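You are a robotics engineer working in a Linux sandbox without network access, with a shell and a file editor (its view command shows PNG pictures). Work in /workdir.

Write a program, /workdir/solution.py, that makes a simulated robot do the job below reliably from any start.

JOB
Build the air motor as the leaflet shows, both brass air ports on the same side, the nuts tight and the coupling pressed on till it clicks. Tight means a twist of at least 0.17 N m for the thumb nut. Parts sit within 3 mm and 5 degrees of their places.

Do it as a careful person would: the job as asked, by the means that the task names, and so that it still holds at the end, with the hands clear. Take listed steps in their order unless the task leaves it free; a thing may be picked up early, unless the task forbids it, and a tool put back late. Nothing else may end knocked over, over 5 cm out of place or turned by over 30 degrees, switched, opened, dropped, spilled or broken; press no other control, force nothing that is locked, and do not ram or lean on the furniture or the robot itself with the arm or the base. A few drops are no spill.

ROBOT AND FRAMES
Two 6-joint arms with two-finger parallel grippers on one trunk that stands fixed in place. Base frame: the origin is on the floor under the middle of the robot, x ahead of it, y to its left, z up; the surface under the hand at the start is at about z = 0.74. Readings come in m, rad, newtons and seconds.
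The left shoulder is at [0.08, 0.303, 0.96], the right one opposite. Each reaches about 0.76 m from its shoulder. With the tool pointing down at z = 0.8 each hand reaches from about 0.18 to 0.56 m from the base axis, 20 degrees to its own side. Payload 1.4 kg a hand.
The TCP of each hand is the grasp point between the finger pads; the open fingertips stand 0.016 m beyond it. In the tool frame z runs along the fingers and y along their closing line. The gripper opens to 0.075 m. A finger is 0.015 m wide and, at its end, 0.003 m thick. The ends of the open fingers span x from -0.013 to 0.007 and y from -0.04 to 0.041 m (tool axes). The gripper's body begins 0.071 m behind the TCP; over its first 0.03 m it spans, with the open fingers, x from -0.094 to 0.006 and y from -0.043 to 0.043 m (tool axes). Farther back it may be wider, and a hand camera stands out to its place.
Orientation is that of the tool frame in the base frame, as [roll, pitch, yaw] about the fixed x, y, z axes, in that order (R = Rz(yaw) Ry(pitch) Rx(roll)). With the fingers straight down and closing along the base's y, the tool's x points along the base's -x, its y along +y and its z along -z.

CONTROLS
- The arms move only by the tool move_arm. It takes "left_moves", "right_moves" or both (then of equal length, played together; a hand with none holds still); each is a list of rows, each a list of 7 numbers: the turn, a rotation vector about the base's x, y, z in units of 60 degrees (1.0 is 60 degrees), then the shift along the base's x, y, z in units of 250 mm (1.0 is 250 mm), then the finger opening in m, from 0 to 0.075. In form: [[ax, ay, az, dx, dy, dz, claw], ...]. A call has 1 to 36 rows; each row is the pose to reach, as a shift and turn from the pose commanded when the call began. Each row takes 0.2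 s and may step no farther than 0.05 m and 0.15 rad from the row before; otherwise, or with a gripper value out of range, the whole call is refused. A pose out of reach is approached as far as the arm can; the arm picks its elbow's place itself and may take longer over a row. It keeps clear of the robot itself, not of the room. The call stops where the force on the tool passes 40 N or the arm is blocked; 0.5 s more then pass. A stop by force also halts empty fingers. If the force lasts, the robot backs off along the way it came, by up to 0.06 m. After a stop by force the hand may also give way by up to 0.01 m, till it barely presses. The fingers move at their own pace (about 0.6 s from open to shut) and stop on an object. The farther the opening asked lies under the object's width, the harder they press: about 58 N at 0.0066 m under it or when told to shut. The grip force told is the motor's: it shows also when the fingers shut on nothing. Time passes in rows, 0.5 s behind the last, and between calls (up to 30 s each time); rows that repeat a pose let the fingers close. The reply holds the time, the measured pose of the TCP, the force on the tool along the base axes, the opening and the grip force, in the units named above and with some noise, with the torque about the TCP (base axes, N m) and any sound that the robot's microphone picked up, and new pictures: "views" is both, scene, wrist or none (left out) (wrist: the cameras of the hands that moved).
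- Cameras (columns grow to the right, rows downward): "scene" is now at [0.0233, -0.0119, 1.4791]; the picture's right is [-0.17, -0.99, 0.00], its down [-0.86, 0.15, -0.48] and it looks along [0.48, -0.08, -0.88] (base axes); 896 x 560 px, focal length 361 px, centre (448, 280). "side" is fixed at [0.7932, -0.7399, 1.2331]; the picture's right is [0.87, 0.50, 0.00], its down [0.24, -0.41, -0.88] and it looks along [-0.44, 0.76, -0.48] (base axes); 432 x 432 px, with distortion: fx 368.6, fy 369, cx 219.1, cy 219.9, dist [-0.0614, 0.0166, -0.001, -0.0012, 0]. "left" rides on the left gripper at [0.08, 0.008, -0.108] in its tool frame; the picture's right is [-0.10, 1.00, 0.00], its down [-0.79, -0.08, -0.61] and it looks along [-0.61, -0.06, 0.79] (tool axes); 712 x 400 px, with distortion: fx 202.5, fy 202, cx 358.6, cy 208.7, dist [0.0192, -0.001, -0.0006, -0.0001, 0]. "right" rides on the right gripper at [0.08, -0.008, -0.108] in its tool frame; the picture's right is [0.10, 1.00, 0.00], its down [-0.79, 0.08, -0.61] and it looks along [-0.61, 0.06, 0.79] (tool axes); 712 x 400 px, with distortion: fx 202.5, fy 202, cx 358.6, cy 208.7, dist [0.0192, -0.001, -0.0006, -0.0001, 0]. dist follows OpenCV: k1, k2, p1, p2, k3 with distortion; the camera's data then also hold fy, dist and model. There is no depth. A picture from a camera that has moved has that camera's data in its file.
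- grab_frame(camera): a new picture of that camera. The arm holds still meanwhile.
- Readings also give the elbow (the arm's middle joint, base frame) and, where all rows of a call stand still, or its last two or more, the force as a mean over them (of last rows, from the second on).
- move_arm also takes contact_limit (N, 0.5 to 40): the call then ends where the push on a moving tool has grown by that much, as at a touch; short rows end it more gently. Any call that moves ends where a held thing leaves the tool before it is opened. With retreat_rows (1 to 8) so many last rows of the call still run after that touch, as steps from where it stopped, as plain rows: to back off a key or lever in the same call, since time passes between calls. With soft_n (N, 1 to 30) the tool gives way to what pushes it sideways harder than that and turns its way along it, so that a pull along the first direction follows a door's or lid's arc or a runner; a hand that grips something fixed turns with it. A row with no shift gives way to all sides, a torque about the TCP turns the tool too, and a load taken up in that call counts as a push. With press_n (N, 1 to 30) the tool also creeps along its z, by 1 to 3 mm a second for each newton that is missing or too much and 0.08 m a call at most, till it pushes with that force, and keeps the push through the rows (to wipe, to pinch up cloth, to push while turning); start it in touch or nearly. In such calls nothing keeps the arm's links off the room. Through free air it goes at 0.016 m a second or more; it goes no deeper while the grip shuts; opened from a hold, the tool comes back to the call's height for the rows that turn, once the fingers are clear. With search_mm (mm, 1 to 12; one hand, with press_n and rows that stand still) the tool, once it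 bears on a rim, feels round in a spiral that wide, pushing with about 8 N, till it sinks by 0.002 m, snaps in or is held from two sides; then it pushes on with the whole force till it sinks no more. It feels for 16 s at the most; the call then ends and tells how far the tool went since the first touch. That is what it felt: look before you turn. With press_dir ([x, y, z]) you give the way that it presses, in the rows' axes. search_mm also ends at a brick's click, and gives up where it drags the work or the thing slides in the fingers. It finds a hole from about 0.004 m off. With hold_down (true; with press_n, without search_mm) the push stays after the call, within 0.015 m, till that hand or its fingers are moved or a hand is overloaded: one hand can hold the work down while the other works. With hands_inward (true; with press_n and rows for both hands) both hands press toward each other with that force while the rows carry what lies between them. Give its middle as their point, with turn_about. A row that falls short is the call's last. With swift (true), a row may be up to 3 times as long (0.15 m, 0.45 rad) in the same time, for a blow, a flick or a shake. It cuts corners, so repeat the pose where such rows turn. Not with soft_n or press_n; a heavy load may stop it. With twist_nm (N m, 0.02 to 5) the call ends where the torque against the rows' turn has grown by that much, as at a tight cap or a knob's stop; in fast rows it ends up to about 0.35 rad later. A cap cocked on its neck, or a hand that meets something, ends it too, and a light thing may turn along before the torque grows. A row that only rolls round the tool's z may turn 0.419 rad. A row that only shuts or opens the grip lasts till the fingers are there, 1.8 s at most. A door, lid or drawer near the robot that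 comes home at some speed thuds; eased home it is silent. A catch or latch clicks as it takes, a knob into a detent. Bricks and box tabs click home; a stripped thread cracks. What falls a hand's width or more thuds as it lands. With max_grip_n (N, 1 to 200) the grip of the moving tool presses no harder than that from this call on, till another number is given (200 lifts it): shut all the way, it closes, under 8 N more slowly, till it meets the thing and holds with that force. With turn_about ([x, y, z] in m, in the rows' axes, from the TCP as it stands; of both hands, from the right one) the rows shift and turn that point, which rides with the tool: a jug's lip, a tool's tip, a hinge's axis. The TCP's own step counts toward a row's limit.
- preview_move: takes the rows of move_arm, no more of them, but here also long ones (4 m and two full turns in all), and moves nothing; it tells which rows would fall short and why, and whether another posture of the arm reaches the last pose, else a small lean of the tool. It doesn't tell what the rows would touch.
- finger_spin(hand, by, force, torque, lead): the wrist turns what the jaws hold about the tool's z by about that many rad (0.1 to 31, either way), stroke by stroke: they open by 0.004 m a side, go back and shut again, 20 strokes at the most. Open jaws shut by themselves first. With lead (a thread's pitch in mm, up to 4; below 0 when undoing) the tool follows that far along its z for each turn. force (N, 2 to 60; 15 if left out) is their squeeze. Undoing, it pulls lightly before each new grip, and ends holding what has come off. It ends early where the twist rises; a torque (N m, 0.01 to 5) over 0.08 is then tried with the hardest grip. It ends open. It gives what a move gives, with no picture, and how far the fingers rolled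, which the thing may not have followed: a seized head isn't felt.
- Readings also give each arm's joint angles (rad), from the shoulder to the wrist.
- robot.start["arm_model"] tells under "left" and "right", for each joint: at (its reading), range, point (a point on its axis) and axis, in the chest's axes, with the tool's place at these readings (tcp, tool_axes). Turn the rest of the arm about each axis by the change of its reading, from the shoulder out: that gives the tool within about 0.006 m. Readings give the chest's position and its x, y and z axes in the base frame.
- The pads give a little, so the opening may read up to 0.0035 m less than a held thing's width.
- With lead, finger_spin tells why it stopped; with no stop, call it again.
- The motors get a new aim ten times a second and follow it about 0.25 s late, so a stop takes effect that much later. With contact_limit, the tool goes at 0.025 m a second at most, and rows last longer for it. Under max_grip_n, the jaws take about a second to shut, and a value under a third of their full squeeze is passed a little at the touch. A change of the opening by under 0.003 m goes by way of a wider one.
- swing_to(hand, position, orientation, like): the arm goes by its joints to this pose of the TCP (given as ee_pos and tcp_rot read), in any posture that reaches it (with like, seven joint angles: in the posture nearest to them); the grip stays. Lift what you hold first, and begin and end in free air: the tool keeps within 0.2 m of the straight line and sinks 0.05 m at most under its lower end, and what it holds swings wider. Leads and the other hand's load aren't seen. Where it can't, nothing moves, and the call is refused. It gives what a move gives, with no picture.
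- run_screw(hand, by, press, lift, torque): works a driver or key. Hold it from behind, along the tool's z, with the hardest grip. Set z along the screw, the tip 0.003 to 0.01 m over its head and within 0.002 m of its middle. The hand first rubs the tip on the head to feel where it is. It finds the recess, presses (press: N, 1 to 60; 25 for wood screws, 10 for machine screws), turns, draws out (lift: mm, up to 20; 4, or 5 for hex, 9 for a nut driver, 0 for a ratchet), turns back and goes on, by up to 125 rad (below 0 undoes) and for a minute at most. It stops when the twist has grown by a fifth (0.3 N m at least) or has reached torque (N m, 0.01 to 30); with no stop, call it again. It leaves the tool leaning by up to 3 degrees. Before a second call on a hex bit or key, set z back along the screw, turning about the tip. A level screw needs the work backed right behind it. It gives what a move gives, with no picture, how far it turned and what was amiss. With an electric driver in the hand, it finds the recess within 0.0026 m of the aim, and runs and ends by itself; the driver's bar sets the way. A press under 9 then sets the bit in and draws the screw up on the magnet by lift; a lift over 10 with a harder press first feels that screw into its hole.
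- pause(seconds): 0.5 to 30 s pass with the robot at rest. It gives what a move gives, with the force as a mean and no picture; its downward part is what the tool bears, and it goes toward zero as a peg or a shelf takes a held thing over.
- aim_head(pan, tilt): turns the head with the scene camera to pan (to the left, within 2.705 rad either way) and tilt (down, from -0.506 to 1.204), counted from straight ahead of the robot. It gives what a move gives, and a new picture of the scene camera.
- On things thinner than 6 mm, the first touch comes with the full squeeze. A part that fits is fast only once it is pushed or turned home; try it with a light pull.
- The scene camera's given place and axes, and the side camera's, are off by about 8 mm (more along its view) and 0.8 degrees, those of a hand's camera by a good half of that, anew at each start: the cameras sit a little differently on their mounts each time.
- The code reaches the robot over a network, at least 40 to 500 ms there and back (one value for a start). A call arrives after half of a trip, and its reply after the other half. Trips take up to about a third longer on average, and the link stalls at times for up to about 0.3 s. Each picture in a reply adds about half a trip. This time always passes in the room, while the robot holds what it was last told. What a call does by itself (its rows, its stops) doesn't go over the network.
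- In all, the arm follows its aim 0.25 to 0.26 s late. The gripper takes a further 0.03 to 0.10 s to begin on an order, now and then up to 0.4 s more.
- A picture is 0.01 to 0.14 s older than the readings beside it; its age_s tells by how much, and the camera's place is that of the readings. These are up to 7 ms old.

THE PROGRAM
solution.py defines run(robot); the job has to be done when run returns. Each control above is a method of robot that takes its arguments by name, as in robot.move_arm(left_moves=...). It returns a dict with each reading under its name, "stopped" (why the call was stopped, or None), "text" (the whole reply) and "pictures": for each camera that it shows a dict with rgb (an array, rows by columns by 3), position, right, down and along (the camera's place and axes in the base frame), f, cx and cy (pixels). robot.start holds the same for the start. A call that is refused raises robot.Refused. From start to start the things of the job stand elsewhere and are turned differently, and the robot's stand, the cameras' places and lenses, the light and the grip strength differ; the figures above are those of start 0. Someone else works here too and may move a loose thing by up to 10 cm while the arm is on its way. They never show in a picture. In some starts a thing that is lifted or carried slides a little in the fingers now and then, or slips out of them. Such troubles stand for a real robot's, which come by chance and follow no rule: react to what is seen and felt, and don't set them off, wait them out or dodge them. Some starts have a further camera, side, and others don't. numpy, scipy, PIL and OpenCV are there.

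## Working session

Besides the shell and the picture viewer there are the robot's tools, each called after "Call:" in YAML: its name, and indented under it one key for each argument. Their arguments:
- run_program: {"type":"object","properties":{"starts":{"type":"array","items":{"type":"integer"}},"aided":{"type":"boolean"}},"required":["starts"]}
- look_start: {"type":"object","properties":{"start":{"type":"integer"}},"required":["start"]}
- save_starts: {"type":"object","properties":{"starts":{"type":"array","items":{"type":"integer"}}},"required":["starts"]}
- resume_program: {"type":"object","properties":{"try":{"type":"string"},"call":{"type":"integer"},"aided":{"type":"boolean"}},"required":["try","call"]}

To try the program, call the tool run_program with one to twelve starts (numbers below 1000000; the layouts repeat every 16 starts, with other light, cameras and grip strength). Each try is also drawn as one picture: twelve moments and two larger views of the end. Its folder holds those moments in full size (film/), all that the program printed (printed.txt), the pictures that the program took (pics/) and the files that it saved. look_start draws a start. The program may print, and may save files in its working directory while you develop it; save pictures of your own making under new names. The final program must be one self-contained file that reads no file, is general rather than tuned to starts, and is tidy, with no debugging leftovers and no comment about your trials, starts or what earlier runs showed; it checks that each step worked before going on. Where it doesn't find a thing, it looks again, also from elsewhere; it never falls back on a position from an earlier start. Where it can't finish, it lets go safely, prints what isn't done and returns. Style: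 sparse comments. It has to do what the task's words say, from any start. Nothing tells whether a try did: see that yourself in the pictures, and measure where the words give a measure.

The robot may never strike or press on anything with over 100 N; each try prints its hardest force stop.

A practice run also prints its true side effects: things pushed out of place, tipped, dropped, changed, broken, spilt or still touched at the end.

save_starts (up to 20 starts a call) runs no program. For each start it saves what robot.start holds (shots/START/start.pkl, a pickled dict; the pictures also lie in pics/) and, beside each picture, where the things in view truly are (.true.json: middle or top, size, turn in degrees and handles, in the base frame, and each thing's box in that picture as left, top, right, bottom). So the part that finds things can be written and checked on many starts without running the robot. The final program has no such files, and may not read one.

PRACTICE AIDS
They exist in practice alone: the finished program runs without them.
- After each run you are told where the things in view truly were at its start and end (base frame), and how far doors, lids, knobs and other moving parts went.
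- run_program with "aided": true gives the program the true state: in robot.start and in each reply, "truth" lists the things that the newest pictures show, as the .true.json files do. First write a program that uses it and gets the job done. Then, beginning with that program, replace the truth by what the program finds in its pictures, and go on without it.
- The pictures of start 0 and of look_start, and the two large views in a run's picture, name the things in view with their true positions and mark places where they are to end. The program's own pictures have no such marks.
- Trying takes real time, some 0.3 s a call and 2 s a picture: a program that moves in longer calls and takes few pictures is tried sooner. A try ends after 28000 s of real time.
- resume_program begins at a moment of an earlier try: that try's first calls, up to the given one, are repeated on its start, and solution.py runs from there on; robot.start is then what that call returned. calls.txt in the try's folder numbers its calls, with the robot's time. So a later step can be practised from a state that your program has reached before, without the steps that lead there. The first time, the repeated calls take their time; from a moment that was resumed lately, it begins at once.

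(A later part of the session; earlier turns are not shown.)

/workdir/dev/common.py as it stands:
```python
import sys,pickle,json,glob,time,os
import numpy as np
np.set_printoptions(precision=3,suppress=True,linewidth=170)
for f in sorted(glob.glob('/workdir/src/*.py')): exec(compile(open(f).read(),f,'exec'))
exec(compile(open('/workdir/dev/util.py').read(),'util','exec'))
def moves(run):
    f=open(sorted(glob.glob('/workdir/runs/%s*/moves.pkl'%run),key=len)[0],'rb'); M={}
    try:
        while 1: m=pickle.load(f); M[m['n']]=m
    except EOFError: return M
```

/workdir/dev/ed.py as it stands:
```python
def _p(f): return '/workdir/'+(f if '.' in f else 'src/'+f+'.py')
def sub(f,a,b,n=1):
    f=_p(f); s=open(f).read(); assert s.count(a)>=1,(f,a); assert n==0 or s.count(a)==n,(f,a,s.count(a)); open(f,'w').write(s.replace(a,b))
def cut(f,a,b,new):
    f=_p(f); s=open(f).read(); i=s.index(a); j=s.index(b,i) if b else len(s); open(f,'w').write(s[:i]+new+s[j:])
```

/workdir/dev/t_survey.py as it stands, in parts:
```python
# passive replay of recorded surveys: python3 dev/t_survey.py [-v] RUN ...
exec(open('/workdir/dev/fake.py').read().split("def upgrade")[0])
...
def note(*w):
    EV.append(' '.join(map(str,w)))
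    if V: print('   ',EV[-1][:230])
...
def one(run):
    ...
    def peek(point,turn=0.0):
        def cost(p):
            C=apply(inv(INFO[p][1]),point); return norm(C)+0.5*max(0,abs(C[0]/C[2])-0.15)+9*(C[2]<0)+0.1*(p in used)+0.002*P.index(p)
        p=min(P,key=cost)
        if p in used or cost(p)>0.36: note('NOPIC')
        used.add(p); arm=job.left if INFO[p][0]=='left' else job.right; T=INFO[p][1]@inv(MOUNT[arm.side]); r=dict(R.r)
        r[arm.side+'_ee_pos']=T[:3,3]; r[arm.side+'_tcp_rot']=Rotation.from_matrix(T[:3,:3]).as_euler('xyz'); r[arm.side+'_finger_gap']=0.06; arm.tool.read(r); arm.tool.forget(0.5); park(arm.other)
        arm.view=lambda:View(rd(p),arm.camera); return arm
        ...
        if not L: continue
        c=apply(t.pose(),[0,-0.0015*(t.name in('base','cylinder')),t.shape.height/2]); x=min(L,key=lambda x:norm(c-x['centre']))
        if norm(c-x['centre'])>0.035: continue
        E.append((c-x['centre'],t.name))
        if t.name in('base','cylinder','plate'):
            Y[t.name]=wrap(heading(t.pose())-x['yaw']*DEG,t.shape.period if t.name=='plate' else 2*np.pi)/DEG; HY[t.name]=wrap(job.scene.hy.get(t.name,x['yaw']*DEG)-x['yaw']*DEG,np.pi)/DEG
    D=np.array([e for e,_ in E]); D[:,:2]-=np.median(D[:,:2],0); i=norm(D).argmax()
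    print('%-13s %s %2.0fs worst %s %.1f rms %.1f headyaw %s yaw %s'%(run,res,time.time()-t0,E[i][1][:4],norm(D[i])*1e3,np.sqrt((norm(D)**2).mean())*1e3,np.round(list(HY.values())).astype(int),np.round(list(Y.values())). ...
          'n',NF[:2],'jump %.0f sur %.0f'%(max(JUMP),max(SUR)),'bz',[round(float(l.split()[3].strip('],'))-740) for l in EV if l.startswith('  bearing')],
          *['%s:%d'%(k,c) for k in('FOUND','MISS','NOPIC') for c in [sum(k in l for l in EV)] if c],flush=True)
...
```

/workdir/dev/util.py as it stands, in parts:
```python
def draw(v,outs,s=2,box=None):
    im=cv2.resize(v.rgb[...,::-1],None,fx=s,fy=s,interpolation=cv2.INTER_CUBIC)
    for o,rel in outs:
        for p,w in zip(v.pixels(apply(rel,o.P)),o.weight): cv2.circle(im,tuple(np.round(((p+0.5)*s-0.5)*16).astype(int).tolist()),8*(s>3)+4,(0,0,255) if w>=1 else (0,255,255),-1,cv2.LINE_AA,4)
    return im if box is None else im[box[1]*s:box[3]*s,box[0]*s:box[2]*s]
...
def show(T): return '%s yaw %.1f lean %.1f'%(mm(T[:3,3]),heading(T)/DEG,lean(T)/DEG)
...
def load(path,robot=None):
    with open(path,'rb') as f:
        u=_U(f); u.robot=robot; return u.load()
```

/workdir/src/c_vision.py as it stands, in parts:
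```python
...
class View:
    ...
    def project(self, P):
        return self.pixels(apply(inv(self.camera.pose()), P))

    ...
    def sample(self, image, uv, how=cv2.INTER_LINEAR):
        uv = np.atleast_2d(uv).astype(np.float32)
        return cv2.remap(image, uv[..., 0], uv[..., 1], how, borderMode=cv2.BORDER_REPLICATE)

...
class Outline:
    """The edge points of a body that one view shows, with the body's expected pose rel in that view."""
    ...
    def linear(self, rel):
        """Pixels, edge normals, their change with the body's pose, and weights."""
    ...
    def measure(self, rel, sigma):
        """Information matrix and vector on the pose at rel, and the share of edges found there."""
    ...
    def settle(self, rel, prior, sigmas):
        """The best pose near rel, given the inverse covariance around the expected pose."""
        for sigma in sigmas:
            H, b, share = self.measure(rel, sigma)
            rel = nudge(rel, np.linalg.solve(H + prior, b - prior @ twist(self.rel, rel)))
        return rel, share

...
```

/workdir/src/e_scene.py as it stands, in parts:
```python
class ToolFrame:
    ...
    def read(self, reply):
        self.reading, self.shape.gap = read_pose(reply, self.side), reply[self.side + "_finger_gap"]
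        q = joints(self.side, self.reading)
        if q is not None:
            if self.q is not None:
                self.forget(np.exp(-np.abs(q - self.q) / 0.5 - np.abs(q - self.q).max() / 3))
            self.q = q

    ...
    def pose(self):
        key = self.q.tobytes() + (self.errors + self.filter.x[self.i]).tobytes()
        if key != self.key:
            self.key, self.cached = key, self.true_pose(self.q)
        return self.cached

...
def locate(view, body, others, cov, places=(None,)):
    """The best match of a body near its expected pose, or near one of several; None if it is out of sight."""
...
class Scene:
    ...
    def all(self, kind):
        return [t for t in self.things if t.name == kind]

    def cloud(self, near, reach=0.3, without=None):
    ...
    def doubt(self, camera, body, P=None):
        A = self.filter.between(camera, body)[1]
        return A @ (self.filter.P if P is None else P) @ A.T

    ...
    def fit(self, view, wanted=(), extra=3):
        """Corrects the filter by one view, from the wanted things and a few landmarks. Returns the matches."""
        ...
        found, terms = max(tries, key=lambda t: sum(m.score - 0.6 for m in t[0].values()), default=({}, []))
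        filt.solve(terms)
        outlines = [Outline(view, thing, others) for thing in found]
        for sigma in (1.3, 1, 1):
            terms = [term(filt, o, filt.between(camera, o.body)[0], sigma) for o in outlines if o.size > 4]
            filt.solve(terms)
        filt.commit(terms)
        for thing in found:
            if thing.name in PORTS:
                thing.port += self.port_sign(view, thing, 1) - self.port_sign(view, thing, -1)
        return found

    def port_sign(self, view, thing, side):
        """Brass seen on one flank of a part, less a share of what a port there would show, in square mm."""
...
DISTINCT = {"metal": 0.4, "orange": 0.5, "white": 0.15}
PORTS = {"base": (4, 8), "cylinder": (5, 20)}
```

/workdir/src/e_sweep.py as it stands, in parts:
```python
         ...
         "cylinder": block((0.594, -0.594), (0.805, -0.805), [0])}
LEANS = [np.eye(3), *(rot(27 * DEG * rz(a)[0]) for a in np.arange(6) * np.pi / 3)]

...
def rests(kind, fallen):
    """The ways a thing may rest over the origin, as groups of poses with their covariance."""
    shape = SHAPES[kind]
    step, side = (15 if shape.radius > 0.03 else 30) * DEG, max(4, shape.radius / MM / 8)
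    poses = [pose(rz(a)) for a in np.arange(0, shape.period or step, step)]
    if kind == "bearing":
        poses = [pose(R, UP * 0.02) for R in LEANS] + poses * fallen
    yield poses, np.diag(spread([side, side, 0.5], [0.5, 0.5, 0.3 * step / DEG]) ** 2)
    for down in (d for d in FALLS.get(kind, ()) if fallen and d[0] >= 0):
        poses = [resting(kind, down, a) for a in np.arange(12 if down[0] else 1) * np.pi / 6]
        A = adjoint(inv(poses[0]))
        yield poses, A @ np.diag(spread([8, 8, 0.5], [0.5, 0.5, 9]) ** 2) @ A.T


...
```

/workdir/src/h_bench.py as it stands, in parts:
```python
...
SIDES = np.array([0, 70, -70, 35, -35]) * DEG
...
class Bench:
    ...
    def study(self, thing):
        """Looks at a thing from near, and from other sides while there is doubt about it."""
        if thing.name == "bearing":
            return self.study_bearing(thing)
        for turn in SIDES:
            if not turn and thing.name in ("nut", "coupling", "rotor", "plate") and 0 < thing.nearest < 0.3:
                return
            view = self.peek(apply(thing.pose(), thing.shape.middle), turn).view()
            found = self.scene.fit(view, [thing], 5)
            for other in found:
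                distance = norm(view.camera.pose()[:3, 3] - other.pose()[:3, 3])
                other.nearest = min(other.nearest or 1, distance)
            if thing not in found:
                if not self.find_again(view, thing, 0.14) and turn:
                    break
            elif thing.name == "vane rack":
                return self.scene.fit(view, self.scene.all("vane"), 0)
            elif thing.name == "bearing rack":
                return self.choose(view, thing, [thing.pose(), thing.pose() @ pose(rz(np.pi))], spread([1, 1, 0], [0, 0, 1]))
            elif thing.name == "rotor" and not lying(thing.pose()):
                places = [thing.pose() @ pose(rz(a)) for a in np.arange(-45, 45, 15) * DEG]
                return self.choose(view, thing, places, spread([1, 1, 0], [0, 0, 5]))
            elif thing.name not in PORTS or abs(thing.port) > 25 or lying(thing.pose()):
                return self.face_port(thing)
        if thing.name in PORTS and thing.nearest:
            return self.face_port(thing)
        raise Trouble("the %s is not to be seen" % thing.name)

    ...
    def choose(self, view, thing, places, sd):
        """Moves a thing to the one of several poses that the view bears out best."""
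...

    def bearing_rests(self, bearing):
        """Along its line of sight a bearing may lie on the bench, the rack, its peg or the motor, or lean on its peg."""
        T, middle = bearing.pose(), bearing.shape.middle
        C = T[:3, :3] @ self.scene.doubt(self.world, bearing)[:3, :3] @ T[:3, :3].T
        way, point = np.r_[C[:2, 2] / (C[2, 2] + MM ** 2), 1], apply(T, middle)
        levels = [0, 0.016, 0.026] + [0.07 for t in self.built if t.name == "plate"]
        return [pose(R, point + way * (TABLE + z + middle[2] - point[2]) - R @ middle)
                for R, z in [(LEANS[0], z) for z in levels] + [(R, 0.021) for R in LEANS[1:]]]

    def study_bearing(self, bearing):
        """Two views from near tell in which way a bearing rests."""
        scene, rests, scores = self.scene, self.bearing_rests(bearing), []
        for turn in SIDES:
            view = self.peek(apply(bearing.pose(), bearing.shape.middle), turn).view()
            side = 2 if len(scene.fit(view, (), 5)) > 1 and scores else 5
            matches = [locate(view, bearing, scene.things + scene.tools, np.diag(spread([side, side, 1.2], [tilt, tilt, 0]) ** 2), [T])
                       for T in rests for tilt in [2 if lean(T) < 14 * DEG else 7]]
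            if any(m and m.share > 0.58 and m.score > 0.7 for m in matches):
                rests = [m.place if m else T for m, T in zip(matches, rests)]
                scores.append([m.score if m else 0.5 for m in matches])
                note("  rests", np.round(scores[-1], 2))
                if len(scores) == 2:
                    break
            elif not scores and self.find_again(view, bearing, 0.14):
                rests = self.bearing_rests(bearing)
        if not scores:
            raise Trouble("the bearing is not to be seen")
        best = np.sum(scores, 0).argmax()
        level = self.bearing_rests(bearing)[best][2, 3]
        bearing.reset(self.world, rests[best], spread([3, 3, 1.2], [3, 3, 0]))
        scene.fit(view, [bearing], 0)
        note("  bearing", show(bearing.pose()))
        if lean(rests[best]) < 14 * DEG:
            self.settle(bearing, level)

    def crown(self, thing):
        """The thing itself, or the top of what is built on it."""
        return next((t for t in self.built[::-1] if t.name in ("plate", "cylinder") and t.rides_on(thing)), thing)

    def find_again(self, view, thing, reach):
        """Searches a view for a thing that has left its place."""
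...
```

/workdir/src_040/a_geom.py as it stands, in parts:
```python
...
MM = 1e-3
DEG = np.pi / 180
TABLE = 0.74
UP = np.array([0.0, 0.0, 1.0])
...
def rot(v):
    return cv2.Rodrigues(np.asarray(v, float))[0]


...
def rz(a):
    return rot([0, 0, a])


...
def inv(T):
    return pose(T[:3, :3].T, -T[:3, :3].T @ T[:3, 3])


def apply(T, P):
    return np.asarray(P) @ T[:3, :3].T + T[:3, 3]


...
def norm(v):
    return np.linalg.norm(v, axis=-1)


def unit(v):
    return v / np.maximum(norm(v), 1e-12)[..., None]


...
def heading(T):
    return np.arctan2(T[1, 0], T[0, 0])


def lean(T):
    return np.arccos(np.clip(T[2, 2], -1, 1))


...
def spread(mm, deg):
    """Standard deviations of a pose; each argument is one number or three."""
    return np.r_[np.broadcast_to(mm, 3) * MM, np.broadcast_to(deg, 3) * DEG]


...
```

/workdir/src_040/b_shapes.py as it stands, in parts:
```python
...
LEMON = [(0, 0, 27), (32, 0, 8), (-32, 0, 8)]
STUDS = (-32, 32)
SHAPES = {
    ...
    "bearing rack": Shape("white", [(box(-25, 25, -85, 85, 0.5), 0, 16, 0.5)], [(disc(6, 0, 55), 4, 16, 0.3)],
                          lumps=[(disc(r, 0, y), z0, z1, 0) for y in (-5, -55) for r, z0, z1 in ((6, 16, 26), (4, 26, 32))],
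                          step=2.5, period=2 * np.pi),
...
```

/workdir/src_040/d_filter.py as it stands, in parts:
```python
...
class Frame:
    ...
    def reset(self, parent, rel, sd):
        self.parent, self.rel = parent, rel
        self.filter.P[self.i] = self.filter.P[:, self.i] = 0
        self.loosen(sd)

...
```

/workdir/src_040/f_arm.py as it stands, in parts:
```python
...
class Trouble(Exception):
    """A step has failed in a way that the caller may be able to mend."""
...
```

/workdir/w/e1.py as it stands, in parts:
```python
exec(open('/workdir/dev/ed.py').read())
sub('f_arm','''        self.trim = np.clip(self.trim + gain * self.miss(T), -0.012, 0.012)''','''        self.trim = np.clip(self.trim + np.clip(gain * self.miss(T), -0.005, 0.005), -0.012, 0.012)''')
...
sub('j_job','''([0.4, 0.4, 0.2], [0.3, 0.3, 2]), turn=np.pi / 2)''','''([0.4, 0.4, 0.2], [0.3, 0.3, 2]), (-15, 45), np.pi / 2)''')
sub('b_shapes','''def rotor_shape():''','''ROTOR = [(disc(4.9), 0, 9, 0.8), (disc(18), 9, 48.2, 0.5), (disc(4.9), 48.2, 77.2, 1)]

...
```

```bash
cd /workdir; python3 - <<'E'
import json,glob
for n in range(16):
    T={}
    for f in glob.glob('shots/%d/pics/000_*.true.json'%n):
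        for t in json.load(open(f))['things']:
            if 'bearing' in t['name'] or 'rack' in t['name']: T[t['name'],tuple(t['centre'])]={k:v for k,v in t.items() if k not in('box','name','size')}
    print(n,*[(k[0],v) for k,v in T.items()],sep='\n   ')
E
```

```text
0
   ('ball bearing', {'centre': [0.525, 0.145, 0.77], 'yaw': -90.0, 'tilt': 0, 'foot_top_z': [0.766, 0.774]})
   ('ball bearing', {'centre': [0.525, 0.095, 0.77], 'yaw': -90.0, 'tilt': 0, 'foot_top_z': [0.766, 0.774]})
1
   ('ball bearing', {'centre': [0.522, 0.313, 0.765], 'yaw': -82.0, 'tilt': 26, 'foot_top_z': [0.755, 0.775]})
   ('ball bearing', {'centre': [0.525, 0.245, 0.77], 'yaw': -90.0, 'tilt': 0, 'foot_top_z': [0.766, 0.774]})
2
   ('ball bearing', {'centre': [0.525, 0.295, 0.77], 'yaw': -90.0, 'tilt': 0, 'foot_top_z': [0.766, 0.774]})
   ('ball bearing', {'centre': [0.525, 0.245, 0.77], 'yaw': -90.0, 'tilt': 0, 'foot_top_z': [0.766, 0.774]})
3
   ('ball bearing', {'centre': [0.569, 0.261, 0.765], 'yaw': -87.0, 'tilt': 28, 'foot_top_z': [0.755, 0.776]})
   ('ball bearing', {'centre': [0.575, 0.195, 0.77], 'yaw': -90.0, 'tilt': 0, 'foot_top_z': [0.766, 0.774]})
4
   ('ball bearing', {'centre': [0.525, 0.194, 0.77], 'yaw': -98.0, 'tilt': 0, 'foot_top_z': [0.766, 0.774]})
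   ('ball bearing', {'centre': [0.525, 0.145, 0.77], 'yaw': -90.0, 'tilt': 0, 'foot_top_z': [0.766, 0.774]})
5
   ('ball bearing', {'centre': [0.521, 0.436, 0.76], 'yaw': -100.0, 'tilt': 0, 'foot_top_z': [0.756, 0.764]})
   ('ball bearing', {'centre': [0.525, 0.345, 0.77], 'yaw': -90.0, 'tilt': 0, 'foot_top_z': [0.766, 0.774]})
6
   ('ball bearing', {'centre': [0.525, 0.234, 0.76], 'yaw': -92.0, 'tilt': 0, 'foot_top_z': [0.756, 0.764]})
   ('ball bearing', {'centre': [0.525, 0.145, 0.77], 'yaw': -90.0, 'tilt': 0, 'foot_top_z': [0.766, 0.774]})
7
   ('ball bearing', {'centre': [0.524, 0.281, 0.76], 'yaw': -89.0, 'tilt': 0, 'foot_top_z': [0.756, 0.764]})
   ('ball bearing', {'centre': [0.525, 0.195, 0.77], 'yaw': -90.0, 'tilt': 0, 'foot_top_z': [0.766, 0.774]})
8
   ('ball bearing', {'centre': [0.575, 0.245, 0.77], 'yaw': -90.0, 'tilt': 0, 'foot_top_z': [0.766, 0.774]})
   ('ball bearing', {'centre': [0.575, 0.195, 0.77], 'yaw': -90.0, 'tilt': 0, 'foot_top_z': [0.766, 0.774]})
9
   ('ball bearing', {'centre': [0.53, 0.114, 0.76], 'yaw': -96.0, 'tilt': 0, 'foot_top_z': [0.756, 0.764]})
   ('ball bearing', {'centre': [0.525, 0.045, 0.77], 'yaw': -90.0, 'tilt': 0, 'foot_top_z': [0.766, 0.774]})
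10
   ('ball bearing', {'centre': [0.354, 0.389, 0.76], 'yaw': -40.0, 'tilt': 0, 'foot_top_z': [0.756, 0.764]})
   ('ball bearing', {'centre': [0.41, 0.332, 0.77], 'yaw': -45.0, 'tilt': 0, 'foot_top_z': [0.766, 0.774]})
11
   ('ball bearing', {'centre': [0.523, 0.22, 0.76], 'yaw': -80.0, 'tilt': 0, 'foot_top_z': [0.756, 0.764]})
   ('ball bearing', {'centre': [0.527, 0.169, 0.76], 'yaw': -87.0, 'tilt': 0, 'foot_top_z': [0.756, 0.764]})
12
   ('ball bearing', {'centre': [0.525, 0.195, 0.77], 'yaw': -90.0, 'tilt': 0, 'foot_top_z': [0.766, 0.774]})
   ('ball bearing', {'centre': [0.525, 0.146, 0.77], 'yaw': -91.0, 'tilt': 0, 'foot_top_z': [0.766, 0.774]})
13
   ('ball bearing', {'centre': [0.521, 0.287, 0.76], 'yaw': -94.0, 'tilt': 0, 'foot_top_z': [0.756, 0.764]})
   ('ball bearing', {'centre': [0.527, 0.212, 0.765], 'yaw': -93.0, 'tilt': 27, 'foot_top_z': [0.755, 0.775]})
14
   ('ball bearing', {'centre': [0.525, 0.245, 0.77], 'yaw': -90.0, 'tilt': 0, 'foot_top_z': [0.766, 0.774]})
   ('ball bearing', {'centre': [0.525, 0.195, 0.77], 'yaw': -90.0, 'tilt': 0, 'foot_top_z': [0.766, 0.774]})
15
   ('ball bearing', {'centre': [0.528, 0.312, 0.765], 'yaw': -91.0, 'tilt': 27, 'foot_top_z': [0.755, 0.775]})
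   ('ball bearing', {'centre': [0.525, 0.245, 0.77], 'yaw': -90.0, 'tilt': 0, 'foot_top_z': [0.766, 0.774]})
```

```bash
cd /workdir; python3 - <<'E'
exec(open('dev/ed.py').read())
cut('h_bench','    def bearing_rests(','    def crown(','''    def bearing_rests(self, bearing):
        """The ways a bearing may rest along its line of sight (flat, on a peg, leaning on one), in its present frame."""
        T, middle = bearing.pose(), bearing.shape.middle
        C = T[:3, :3] @ self.scene.doubt(self.world, bearing)[:3, :3] @ T[:3, :3].T
        way, point = np.r_[C[:2, 2] / (C[2, 2] + MM ** 2), 1], apply(T, middle) - middle
        P = self.scene.cloud(point, 0.2, bearing)
        bench, rack, leaning, raised, motor = (point + way * (TABLE + z * MM - point[2]) for z in (0, 16, 21, 26, 70))
        rests = [pose(None, p) for p in (bench, rack, motor)
                 if abs(P[norm((P - p)[:, :2]) < 0.011, 2].max(initial=TABLE) - p[2]) < 0.003]
        for peg in apply(self.scene.all("bearing rack")[0].pose(), [[0, y * MM, 0.026] for y in PEGS]):
            out = (leaning - peg) * [1, 1, 0]
            if norm(raised - peg) < 0.009:
                rests.append(pose(None, (raised + peg) / 2))
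            if 0.011 < norm(out) < 0.024:
                rests.append(pose(rot(LEAN * np.cross(UP, unit(out))), leaning - 0.002 * unit(out)))
        return [inv(T) @ U for U in rests or [T]]

    def study_bearing(self, bearing):
        """One or two views from near tell in which way a bearing rests."""
        scene, rests, scores, sd = self.scene, self.bearing_rests(bearing), [], spread([4, 4, 1], [3, 3, 0])
        for turn in SIDES:
            view = self.peek(apply(bearing.pose(), bearing.shape.middle), turn).view()
            scene.fit(view, (), 5)
            matches = [locate(view, bearing, scene.things + scene.tools, np.diag(sd ** 2), [bearing.pose() @ T]) for T in rests]
            note("  rests", *["%s %.2f/%.2f" % (show(bearing.pose() @ T), *((m.share, m.score) if m else (0, 0))) for T, m in zip(rests, matches)])
            if any(m and m.share > 0.55 and m.score > 0.7 for m in matches):
                scores.append([m.score if m else 0.5 for m in matches])
                last = view
                if len(scores) == min(2, len(rests)):
                    T = bearing.pose() @ rests[np.sum(scores, 0).argmax()]
                    bearing.reset(self.world, T, sd)
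                    scene.fit(view, [bearing], 0)
                    note("  bearing", show(bearing.pose()))
                    return lean(T) < LEAN / 2 and self.settle(bearing, T[2, 3])
            elif self.find_again(view, bearing, 0.14):
                rests, scores = self.bearing_rests(bearing), []
        raise Trouble("the bearing is not to be seen")

'''.replace("                last = view\n",""))
sub('e_sweep','''LEANS = [np.eye(3), *(rot(27 * DEG * rz(a)[0]) for a in np.arange(6) * np.pi / 3)]''','''LEAN = 27 * DEG''')
sub('e_sweep','''        poses = [pose(R, UP * 0.02) for R in LEANS] + poses * fallen''','''        poses = poses * fallen + [pose(rot(LEAN * v), UP * 0.02) for v in (0 * UP, *(rz(a)[0] for a in np.arange(6) * np.pi / 3))]''')
sub('b_shapes','''STUDS = (-32, 32)''','''STUDS, PEGS = (-32, 32), (-5, -55)''')
sub('b_shapes','''for y in (-5, -55) for r''','''for y in PEGS for r''')
s=open('dev/t_survey.py').read()
s=s.replace("          'n',NF[:2],","          'rack %.0f'%(heading(job.scene.all('bearing rack')[0].pose())/DEG%360),'n',NF[:2],")
open('dev/t_survey.py','w').write(s)
E
export OMP_NUM_THREADS=1; python3 dev/t_survey.py -v 033_start20 033_start31 040_start209  > /tmp/a1.txt 2>&1 & python3 dev/t_survey.py -v 038_start53 040_start212 040_start219 > /tmp/a2.txt 2>&1; wait; cat /tmp/a1.txt /tmp/a2.txt | grep -v "look [0-9]* [lrh]"
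```

```text
    TRUE [525 145  26] [525 194  26]
    NOPIC
      rests [528.9, 143.6, 766.1] yaw -0.0 lean 0.0 0.56/0.98
      bearing [527.8, 142.3, 766.0] yaw -0.0 lean 0.4
      rests [528.6, 193.4, 766.0] yaw 0.0 lean 0.0 0.66/0.88
      bearing [528.7, 192.8, 765.1] yaw -0.0 lean 2.4
033_start20   ok 27s worst coup 3.0 rms 1.5 headyaw [ 0  0 -1] yaw [ 0  0 -1] rack 360 n [7, 7] jump 6 sur 5 bz [26, 25] MISS:1 NOPIC:1
    TRUE [525 245  26] [528 312  21]
    NOPIC
      rests [523.1, 242.0, 766.0] yaw -0.0 lean 0.0 0.75/0.97
      bearing [523.0, 242.0, 765.7] yaw -0.0 lean 2.8
      rests [527.9, 310.6, 756.0] yaw 0.0 lean 0.0 0.44/0.62 [524.4, 306.6, 761.0] yaw -0.7 lean 27.0 0.77/0.96
      rests [527.9, 310.7, 756.0] yaw -0.0 lean 0.0 0.46/0.56 [524.4, 306.7, 761.0] yaw -0.7 lean 27.0 0.87/1.02
      bearing [525.2, 306.8, 761.3] yaw -1.8 lean 28.2
033_start31   ok 26s worst bear 1.3 rms 0.8 headyaw [1 0 0] yaw [0 0 0] rack 0 n [7, 7] jump 6 sur 6 bz [26, 21] NOPIC:1
    TRUE [522 313  21] [525 245  26]
      FLIP base -74.89511973501236
      rests [529.3, 244.0, 756.0] yaw 0.0 lean 0.0 0.66/0.92
      bearing [531.1, 241.9, 756.4] yaw 0.0 lean 1.4
      rests [518.9, 304.5, 766.0] yaw -0.0 lean 0.0 0.54/0.75
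      FOUND bearing [520.3, 309.4, 760.4] yaw -2.9 lean 27.0 -> [520.2, 308.9, 761.6] yaw 0.2 lean 26.8 0.97
      rests [519.6, 308.8, 763.0] yaw 0.2 lean 26.8 0.73/0.98
      bearing [519.7, 308.9, 762.9] yaw 0.3 lean 26.4
040_start209  ok 28s worst bear 13.0 rms 3.8 headyaw [0 0 0] yaw [0 0 1] rack 180 n [7, 7] jump 5 sur 5 bz [16, 23] FOUND:1
    TRUE [521 436  16] [525 345  26]
      FLIP base -34.905313475255035
      rests [531.8, 350.1, 756.0] yaw 0.0 lean 0.0 0.68/0.96
      bearing [531.9, 347.0, 755.9] yaw 0.0 lean 2.7
      rests [519.4, 436.9, 756.0] yaw 0.0 lean 0.0 0.82/1.08
      bearing [520.3, 438.0, 756.2] yaw -0.0 lean 1.4
038_start53   ok 23s worst bear 12.4 rms 3.5 headyaw [0 0 0] yaw [0 0 0] rack 180 n [6, 7] jump 5 sur 6 bz [16, 16]
    TRUE [525 145  26] [525 194  26]
      rests [534.7, 144.3, 756.0] yaw -0.0 lean 0.0 0.48/0.74
      FOUND bearing [533.1, 143.8, 758.2] yaw -0.0 lean 1.3 -> [535.8, 146.8, 740.0] yaw -0.0 lean 0.0 1.05
      rests [535.8, 146.8, 756.0] yaw 0.0 lean 0.0 0.60/0.85
      bearing [534.5, 142.1, 756.2] yaw -0.0 lean 1.5
      rests [533.1, 196.7, 758.3] yaw -0.0 lean 0.8 0.64/0.92
      bearing [532.0, 193.8, 758.4] yaw 0.0 lean 2.1
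040_start212  ok 30s worst bear 11.8 rms 4.2 headyaw [0 0 0] yaw [1 0 0] rack 180 n [7, 6] jump 8 sur 8 bz [16, 18] FOUND:1 MISS:1
    TRUE [523 220  16] [527 169  16]
      rests [525.1, 171.0, 756.0] yaw -0.0 lean 0.0 0.72/0.97 [522.0, 167.9, 761.0] yaw 0.7 lean 27.0 0.47/0.67
      rests [525.2, 171.0, 756.0] yaw -0.0 lean 0.0 0.66/0.89 [522.1, 167.8, 761.0] yaw 0.7 lean 27.0 0.46/0.71
      bearing [526.1, 171.2, 755.5] yaw -0.0 lean 2.1
      rests [519.9, 222.0, 756.0] yaw -0.0 lean 0.0 0.74/1.00
      bearing [521.0, 222.6, 756.1] yaw 0.0 lean 2.0
040_start219  ok 27s worst coup 3.7 rms 1.7 headyaw [0 0 1] yaw [0 0 1] rack 0 n [7, 7] jump 5 sur 4 bz [16, 16] MISS:1
```

```bash
cd /workdir; python3 - <<'E'
exec(open('dev/ed.py').read())
sub('e_scene','''            if thing.name in PORTS:
                thing.port += self.port_sign(view, thing, 1) - self.port_sign(view, thing, -1)
        return found
''','''            if thing.name in SIDED:
                sign = self.port_sign if thing.name in PORTS else self.hole_sign
                thing.port += sign(view, thing, 1) - sign(view, thing, -1)
        return found

    def hole_sign(self, view, rack, side):
        """How much of the rim of a hole is seen at one end of the bearing rack, less a share of what might be."""
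        outline = Outline(view, rack, self.tools, rack.pose() @ pose(np.diag([side, side, 1])))
        outline.weight = outline.weight * (norm(outline.P - [0, 0.055, 0.016]) < 0.007)
        note("  hole", side, "%.1f %.2f" % (outline.linear(outline.rel)[3].sum(), outline.measure(outline.rel, 1)[2]))
        return 8 * outline.linear(outline.rel)[3].sum() * (outline.measure(outline.rel, 1)[2] - 0.5)
''')
sub('e_scene','''PORTS = {"base": (4, 8), "cylinder": (5, 20)}''','''PORTS = {"base": (4, 8), "cylinder": (5, 20)}
SIDED = (*PORTS, "bearing rack")''')
sub('h_bench','''            elif thing.name == "bearing rack":
                return self.choose(view, thing, [thing.pose(), thing.pose() @ pose(rz(np.pi))], spread([1, 1, 0], [0, 0, 1]))
''','')
sub('h_bench','''thing.name not in PORTS or abs(thing.port)''','''thing.name not in SIDED or abs(thing.port)''')
sub('h_bench','''        if thing.name in PORTS and thing.nearest:''','''        if thing.name in SIDED and thing.nearest:''')
E
export OMP_NUM_THREADS=1; python3 dev/t_survey.py -v 033_start20 033_start31 040_start209  > /tmp/a1.txt 2>&1 & python3 dev/t_survey.py -v 038_start53 040_start212 040_start219 > /tmp/a2.txt 2>&1; wait; cat /tmp/a1.txt /tmp/a2.txt | grep -v "look [0-9]* [lrh]" | awk '/hole 1/{printf "%s %s|",$3,$4;next}/hole -1/{printf "%s %s   ",$3,$4;next}{print}'
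```

```text
    TRUE [525 145  26] [525 194  26]
3.0 0.99|3.0 0.59   3.7 0.97|3.3 0.84   6.8 0.96|6.3 0.81       NOPIC
5.4 0.74|9.6 0.30   7.9 0.92|0.0 0.00         rests [529.0, 143.7, 766.1] yaw -0.0 lean 0.0 0.56/0.98
      bearing [527.8, 142.4, 766.0] yaw -0.0 lean 0.4
9.8 0.82|9.1 0.17         rests [528.6, 193.4, 766.0] yaw 0.0 lean 0.0 0.66/0.88
      bearing [528.7, 192.9, 765.2] yaw -0.0 lean 2.5
033_start20   ok 29s worst coup 3.0 rms 1.5 headyaw [ 0  0 -1] yaw [ 0  0 -1] rack 360 n [7, 7] jump 6 sur 5 bz [26, 25] MISS:1 NOPIC:1
    TRUE [525 245  26] [528 312  21]
4.0 0.99|4.0 0.57   4.6 0.99|8.6 0.36   9.4 0.92|9.6 0.39       NOPIC
4.6 0.99|8.6 0.36   10.1 0.89|9.5 0.24         rests [523.1, 242.0, 766.0] yaw -0.0 lean 0.0 0.75/0.97
      bearing [523.0, 242.0, 765.6] yaw -0.0 lean 2.7
9.5 0.91|9.2 0.51         rests [528.0, 310.6, 756.0] yaw 0.0 lean 0.0 0.42/0.59 [524.5, 306.6, 761.0] yaw -0.7 lean 27.0 0.77/0.97
7.3 0.92|0.0 0.00         rests [528.0, 310.7, 756.0] yaw -0.0 lean 0.0 0.46/0.56 [524.5, 306.7, 761.0] yaw -0.7 lean 27.0 0.86/1.02
      bearing [525.3, 306.8, 761.3] yaw -1.8 lean 28.2
033_start31   ok 25s worst bear 1.3 rms 0.8 headyaw [1 0 0] yaw [0 0 0] rack 0 n [7, 7] jump 6 sur 6 bz [26, 21] NOPIC:1
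    TRUE [522 313  21] [525 245  26]
3.0 0.72|3.0 0.94   3.2 0.65|3.4 0.98   5.0 0.56|4.5 0.50         FLIP base -74.89511973501236
9.8 0.17|6.6 0.91         FLIP bearing rack -59.44773411301715
10.0 0.92|9.0 0.42         rests [523.7, 241.2, 766.0] yaw 0.0 lean 0.0 0.77/1.01
      bearing [524.2, 241.3, 765.7] yaw -0.0 lean 2.4
8.5 0.97|8.0 0.50         rests [522.6, 308.7, 756.0] yaw -0.0 lean 0.0 0.66/0.89 [520.0, 304.7, 761.0] yaw 1.8 lean 27.0 0.76/1.00
8.5 0.97|8.2 0.45         rests [522.6, 308.7, 756.0] yaw -0.0 lean 0.0 0.64/0.86 [520.0, 304.8, 761.0] yaw 1.8 lean 27.0 0.70/0.95
      bearing [522.0, 306.3, 760.9] yaw 0.7 lean 26.4
040_start209  ok 29s worst plat 2.8 rms 1.3 headyaw [0 0 0] yaw [0 0 0] rack 360 n [7, 7] jump 4 sur 5 bz [26, 21]
    TRUE [521 436  16] [525 345  26]
3.2 0.68|3.2 0.65   3.2 0.95|3.7 0.80   4.7 0.89|3.8 0.77         FLIP base -34.905313475255035
7.6 0.53|0.0 0.00   8.2 0.87|8.6 0.28   9.3 0.56|9.1 0.38         rests [525.4, 345.4, 765.9] yaw 0.0 lean 0.0 0.74/1.01
      bearing [525.5, 345.5, 765.9] yaw 0.0 lean 0.4
7.6 0.91|9.0 0.35         rests [530.6, 444.2, 740.0] yaw 0.0 lean 0.0 0.81/1.09 [520.2, 434.8, 756.0] yaw 0.0 lean 0.0 0.82/1.08
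5.0 0.56|9.2 0.37         rests [530.6, 444.2, 740.0] yaw 0.0 lean 0.0 0.00/0.00 [520.3, 434.8, 756.0] yaw 0.0 lean 0.0 0.91/1.15
      bearing [521.3, 435.9, 756.2] yaw 0.0 lean 0.1
038_start53   ok 27s worst coup 1.4 rms 1.0 headyaw [0 0 0] yaw [0 0 0] rack 360 n [6, 7] jump 5 sur 6 bz [26, 16]
    TRUE [525 145  26] [525 194  26]
3.7 0.99|3.7 0.70   3.8 0.98|3.5 0.87   6.8 0.98|6.3 0.81   9.6 0.69|8.4 0.35   6.7 0.94|9.8 0.34         rests [528.0, 142.3, 766.0] yaw -0.0 lean 0.0 0.45/0.69
      FOUND bearing [533.2, 143.8, 758.3] yaw -0.0 lean 1.3 -> [530.9, 146.8, 759.2] yaw -0.1 lean 27.0 0.78
1.4 0.12|10.4 0.39         rests [529.4, 143.7, 766.0] yaw 0.0 lean 0.0 0.70/0.93
      bearing [528.2, 142.6, 765.4] yaw -0.0 lean 3.3
9.7 0.64|8.4 0.37         rests [528.5, 192.5, 766.0] yaw 0.0 lean 0.0 0.68/0.94
      bearing [527.9, 192.0, 765.8] yaw -0.0 lean 3.0
040_start212  ok 28s worst coup 2.1 rms 1.1 headyaw [0 0 0] yaw [0 0 0] rack 360 n [7, 6] jump 7 sur 8 bz [25, 26] FOUND:1 MISS:1
    TRUE [523 220  16] [527 169  16]
2.7 0.74|2.7 0.93   9.8 0.25|7.0 0.87   6.4 0.72|8.9 0.95   6.7 0.79|6.6 0.78   7.8 0.18|9.9 0.83         FLIP bearing rack -110.41303927800188
4.1 0.95|4.9 0.74   9.7 0.92|8.4 0.13         rests [525.2, 171.0, 756.0] yaw -0.0 lean 0.0 0.72/0.97 [522.0, 167.8, 761.0] yaw 0.6 lean 27.0 0.48/0.68
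6.1 0.85|9.8 0.10         rests [525.2, 170.9, 756.0] yaw -0.0 lean 0.0 0.67/0.90 [522.1, 167.7, 761.0] yaw 0.6 lean 27.0 0.45/0.71
      bearing [526.2, 171.2, 755.5] yaw -0.0 lean 1.9
8.8 0.92|7.5 0.13         rests [519.9, 221.9, 756.0] yaw -0.0 lean 0.0 0.74/1.00
      bearing [521.0, 222.6, 756.1] yaw 0.0 lean 2.0
040_start219  ok 28s worst coup 3.6 rms 1.6 headyaw [0 0 1] yaw [0 0 1] rack 0 n [7, 7] jump 5 sur 4 bz [16, 16] MISS:1
```

```bash
cd /workdir; grep "look" /tmp/a2.txt | sed -n 20,42p | cut -c1-110; cat > /tmp/z.py <<'E'
exec(open('/workdir/dev/common.py').read())
ims=[]
for f in sorted(glob.glob('/tmp/sv/040_start212_*.pkl'))[12:]+sorted(glob.glob('/tmp/sv/033_start31_*.pkl'))[12:18]:
    if time.time()-os.path.getmtime(f)>900: continue
    s,view,wanted,extra=load(f)
    if not(wanted and wanted[0].name=='bearing') or len(wanted)>1: continue
    found=s.fit(view,wanted,extra); t=wanted[0]; o=Outline(view,t,s.things+s.tools)
    c=view.project(apply(t.pose(),t.shape.middle)).astype(int); c=np.clip(c,30,view.size-30); b=(c[0]-30,c[1]-30,c[0]+30,c[1]+30)
    ims.append(np.vstack([draw(view,[],6,b),draw(view,[(o,o.rel)],6,b)])); print(f,o.measure(o.rel,1)[2])
cv2.imwrite('/tmp/m.jpg',np.hstack(ims[:5]))
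E
python3 /tmp/z.py
```

```text
    look 3 r cyli 0.78/0.86/1 plat 0.92/0.92/1 nut 0.90/0.77/1 base 0.88/0.51/1 nut 0.89/0.67/1 bear 0.82/0.37
    look 4 l cyli* 0.81/0.81/3 plat 0.87/0.89/2 coup 0.86/0.64/2 nut 0.87/0.83/1 roto 0.68/0.43/3 nut 0.86/0.6
    look 5 r plat 0.82/0.90/1 base 0.88/0.51/2 vane 0.91/0.76/2 vane 0.92/0.62/1 MISS nut | [534 194  18] 1 [5
    look 6 r plat 0.89/0.93/2 nut* 0.87/0.86/0 base 0.90/0.49/1 vane 0.74/0.34/1 bear 0.81/0.37/2 vane 0.86/0.
    look 7 r nut 0.81/0.89/1 plat 0.96/0.74/0 nut 0.92/0.72/0 base 0.88/0.40/0 vane* 0.92/0.38/1 vane 0.95/0.6
    look 8 r vane* 0.95/0.66/0 vane* 0.88/0.77/1 vane* 0.97/0.61/0 vane* 0.81/0.44/0  | [534 194  18] 1 [533 1
    look 9 r nut 0.90/0.87/0 plat 0.86/0.77/0 nut* 0.87/0.84/0 vane 0.87/0.39/2 cyli 0.89/0.44/0 vane 0.97/0.5
    look 10 l base* 0.71/0.68/7 plat 0.73/0.86/4 nut 0.86/0.82/8 vane 0.73/0.36/0 vane 0.86/0.60/0 vane 0.86/0
    look 11 l base 0.87/0.50/7 plat 0.86/0.97/6 bear* 0.81/0.48/5 vane 0.64/0.24/3 vane 0.86/0.58/0 vane 0.84/
    look 12 l roto 0.79/0.28/3 coup 0.80/0.61/1 bear 0.87/0.21/1  | [533 194  18] 1 [533 144  18] 1
    look 13 l bear* 0.62/0.66/6  | [533 194  18] 1 [531 147  19] 27
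    look 14 l plat 0.80/0.97/2 base 0.82/0.49/2 bear 0.80/0.57/1 vane 0.66/0.29/1 vane 0.90/0.57/0  | [533 194
    look 15 l bear* 0.70/0.51/2  | [534 194  18] 1 [528 143  25] 3
    look 16 l base 0.87/0.48/2 plat 0.85/0.97/2 bear 0.81/0.47/2 vane 0.86/0.58/0 vane 0.64/0.24/1  | [534 194
    look 17 l bear* 0.68/0.54/1  | [528 192  26] 3 [528 143  26] 0
    look 1 h cyli* 0.86/0.70/0 plat* 0.87/0.82/0 bear* 0.88/0.56/0 base* 0.84/0.75/0 bear* 0.86/0.54/0 nut* 0.
    look 2 l cyli 0.89/0.83/2 plat 0.82/0.74/2 base 0.83/0.41/2 coup 0.78/0.37/0 nut 0.84/0.61/0 roto 0.73/0.5
    look 3 r cyli 0.91/0.88/1 plat 0.86/0.75/1 nut 0.85/0.72/0 nut 0.91/0.66/0 base 0.92/0.60/0 roto 0.87/0.32
    look 4 l coup 0.83/0.65/1 bear 0.80/0.10/4 MISS cylinder | [527 172  19] 27 [523 223  17] 27
    look 5 l cyli* 0.81/0.75/2 base 0.85/0.44/1 nut 0.84/0.75/0 nut 0.86/0.65/0 roto 0.75/0.43/1 bear 0.85/0.5
    look 6 r nut* 0.93/0.85/0 plat 0.95/0.81/0 base 0.82/0.51/0 vane 0.92/0.19/3 vane 0.93/0.61/0 vane 0.93/0.
    look 7 r plat* 0.88/0.94/1  | [526 172  18] 27 [522 223  17] 27
    look 8 r plat 0.90/0.95/1 nut 0.92/0.84/0 roto 0.86/0.27/3 cyli 0.97/0.94/0 vane* 0.81/0.40/1 bear 0.85/0.
/tmp/sv/040_start212_13.pkl 0.5097592043710554
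/tmp/sv/040_start212_15.pkl 0.7059741195276118
/tmp/sv/040_start212_17.pkl 0.6817631570234232
/tmp/sv/040_start212_18.pkl 0.6310478897043091
/tmp/sv/040_start212_20.pkl 0.8179725655566089
/tmp/sv/033_start31_14.pkl 0.7496605277472649
/tmp/sv/033_start31_17.pkl 0.8672690907584821
/tmp/sv/033_start31_18.pkl 0.8677842546830336
```

View /tmp/m.jpg

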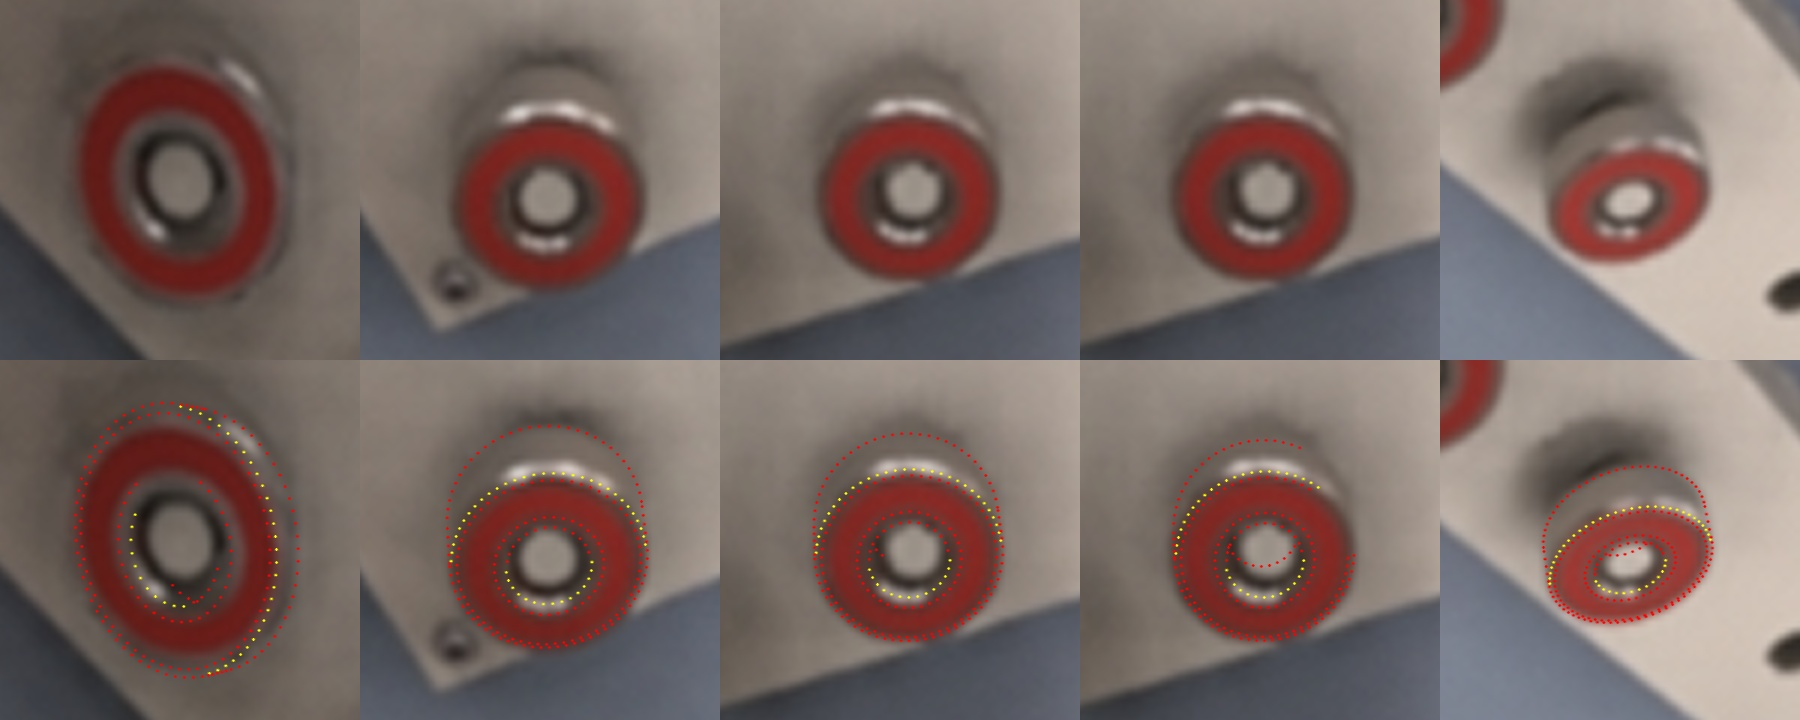

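```bash
cd /workdir; cat > /tmp/z.py <<'E'
exec(open('/workdir/dev/common.py').read())
from scipy.optimize import minimize
rs=np.arange(3,16,0.1); A=np.arange(0,2*np.pi,0.1)
for f in sorted(glob.glob('/tmp/sv/*.pkl')):
    if time.time()-os.path.getmtime(f)>1500: continue
    s,view,wanted,extra=load(f)
    if not(wanted and wanted[0].name=='bearing') or len(wanted)>1: continue
    t=wanted[0]; T=t.pose()
    if lean(T)>0.01 or min(abs(T[2,3]-TABLE-z) for z in(.016,.026))>0.001: continue
    def prof(c,ch):
        P=np.stack([c[0]+np.outer(rs,np.cos(A))*MM,c[1]+np.outer(rs,np.sin(A))*MM,np.full((len(rs),len(A)),T[2,3]+0.008)],-1)
        return view.sample(view.image,view.project(P),cv2.INTER_CUBIC)[...,ch]
    c=minimize(lambda c:-prof(T[:2,3]+c*MM,1)[(rs>7.5)&(rs<11)].mean(),[0,0],method='Nelder-Mead',options=dict(initial_simplex=[[0,0],[2,0],[0,2]])).x*MM+T[:2,3]
    cr=prof(c,1).mean(1); top=cr.max(); i=cr.argmax(); lo=cr[-15:].mean(); half=(top+lo)/2
    ro=rs[i:][np.argmax(cr[i:]<half)]; ri=rs[:i][np.argmax(cr[:i]>(top+cr[:8].mean())/2)]
    g=np.stack([np.gradient(prof(c,k),axis=0) for k in range(3)],-1); G=np.median(norm(g),1); pk=[round(rs[j],1) for j in range(1,len(rs)-1) if G[j]>G[j-1] and G[j]>=G[j+1] and G[j]>0.25*G.max()]
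    C=apply(inv(view.camera.pose()),T[:3,3])
    print(os.path.basename(f),'z %.0f depth %.0f'%((T[2,3]-TABLE)*1e3,C[2]*1e3),'red %.1f-%.1f'%(ri,ro),'edges',list(map(float,pk)))
E
python3 /tmp/z.py
```

```text
Traceback (most recent call last):
  File "/tmp/z.py", line 15, in <module>
    ro=rs[i:][np.argmax(cr[i:]<half)]; ri=rs[:i][np.argmax(cr[:i]>(top+cr[:8].mean())/2)]
                                                 ~~~~~~~~~^^^^^^^^^^^^^^^^^^^^^^^^^^^^^^
ValueError: attempt to get argmax of an empty sequence
```

```bash
cd /workdir; sed -i 's/^    cr=prof(c,1).mean(1); top=cr.max(); i=cr.argmax();/    cr=prof(c,1).mean(1); top=cr.max(); i=max(1,cr.argmax());/' /tmp/z.py; python3 /tmp/z.py
```

```text
033_start20_15.pkl z 26 depth 100 red 3.0-9.6 edges [3.4, 3.8, 4.3, 4.5, 4.8, 6.7, 7.8, 8.1, 8.4, 8.9, 9.3, 9.6, 10.5, 10.8, 11.0, 11.2, 11.7, 11.9, 12.2, 12.7, 13.3, 13.5, 14.0, 14.3, 14.5, 14.7, 15.0, 15.3, 15.8]
033_start20_17.pkl z 26 depth 150 red 7.1-11.1 edges [3.2, 3.4, 3.6, 4.3, 4.5, 5.3, 5.6, 5.9, 6.1, 6.6, 6.9, 7.3, 10.4, 11.0, 11.5, 12.0, 12.2, 12.6, 13.4]
033_start20_18.pkl z 26 depth 150 red 7.1-11.1 edges [3.3, 3.6, 4.1, 4.3, 5.0, 5.6, 6.0, 6.7, 7.2, 10.4, 11.0, 11.5, 11.9, 12.2, 13.5]
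033_start27_15.pkl z 16 depth 163 red 6.9-11.1 edges [4.8, 5.4, 5.7, 6.2, 6.4, 6.6, 7.0, 10.8, 11.0, 11.2, 12.3]
033_start31_14.pkl z 26 depth 159 red 7.0-11.1 edges [4.1, 4.6, 5.3, 5.6, 5.9, 6.9, 7.1, 7.3, 10.6, 10.8, 11.2, 11.5, 11.9, 12.1, 12.5, 12.7]
037_start41_15.pkl z 26 depth 139 red 7.0-11.2 edges [3.2, 3.4, 3.6, 4.1, 4.3, 4.6, 4.9, 5.5, 5.8, 7.2, 7.5, 10.8, 11.2, 12.3, 12.5, 12.7, 13.1]
037_start41_17.pkl z 26 depth 139 red 7.0-11.2 edges [3.7, 4.0, 4.3, 4.5, 4.7, 5.5, 5.8, 7.0, 7.2, 7.4, 10.7, 11.0, 11.9, 12.2, 12.8, 13.0, 14.1]
037_start45_17.pkl z 15 depth 168 red 7.1-11.2 edges [4.8, 5.1, 5.6, 5.8, 6.0, 6.3, 7.4, 10.9, 11.1, 11.3, 11.5, 11.9, 12.2, 12.4, 13.1, 13.3]
038_start53_14.pkl z 26 depth 156 red 7.1-11.1 edges [3.7, 4.2, 4.4, 5.4, 5.8, 7.0, 10.9, 12.6]
038_start53_17.pkl z 16 depth 257 red 6.2-11.6 edges [3.1, 3.3, 3.6, 4.2, 5.8, 6.1, 6.5, 6.9, 7.1, 7.4, 11.3, 12.0, 12.3, 12.6, 12.9]
040_start209_15.pkl z 26 depth 170 red 7.0-11.2 edges [4.0, 4.3, 4.6, 4.8, 5.6, 6.1, 6.3, 6.5, 7.0, 10.6, 10.9, 11.1, 12.6]
040_start212_15.pkl z 26 depth 162 red 7.1-11.2 edges [3.9, 4.5, 5.3, 5.6, 5.8, 6.2, 6.8, 7.0, 7.2, 7.7, 10.9, 11.3, 11.8, 12.4, 13.2]
040_start212_17.pkl z 26 depth 171 red 7.0-11.2 edges [3.8, 4.4, 4.7, 5.4, 5.7, 5.9, 6.8, 7.2, 10.9, 11.5, 12.2, 12.5, 13.2]
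040_start219_15.pkl z 16 depth 169 red 6.9-11.1 edges [4.4, 5.1, 6.0, 6.5, 6.9, 7.2, 7.5, 10.9, 11.2, 11.5, 11.9, 12.3, 12.7, 13.2]
040_start219_17.pkl z 16 depth 187 red 6.8-11.2 edges [3.9, 4.3, 5.0, 5.9, 6.2, 6.7, 7.0, 7.7, 10.3, 10.5, 11.1, 11.4, 11.7, 12.0, 12.3, 13.2, 14.4]
040_start219_18.pkl z 16 depth 187 red 6.8-11.2 edges [3.9, 4.3, 5.0, 6.1, 6.8, 7.1, 10.8, 11.1, 11.4, 11.7, 12.0, 12.3, 13.2]
```

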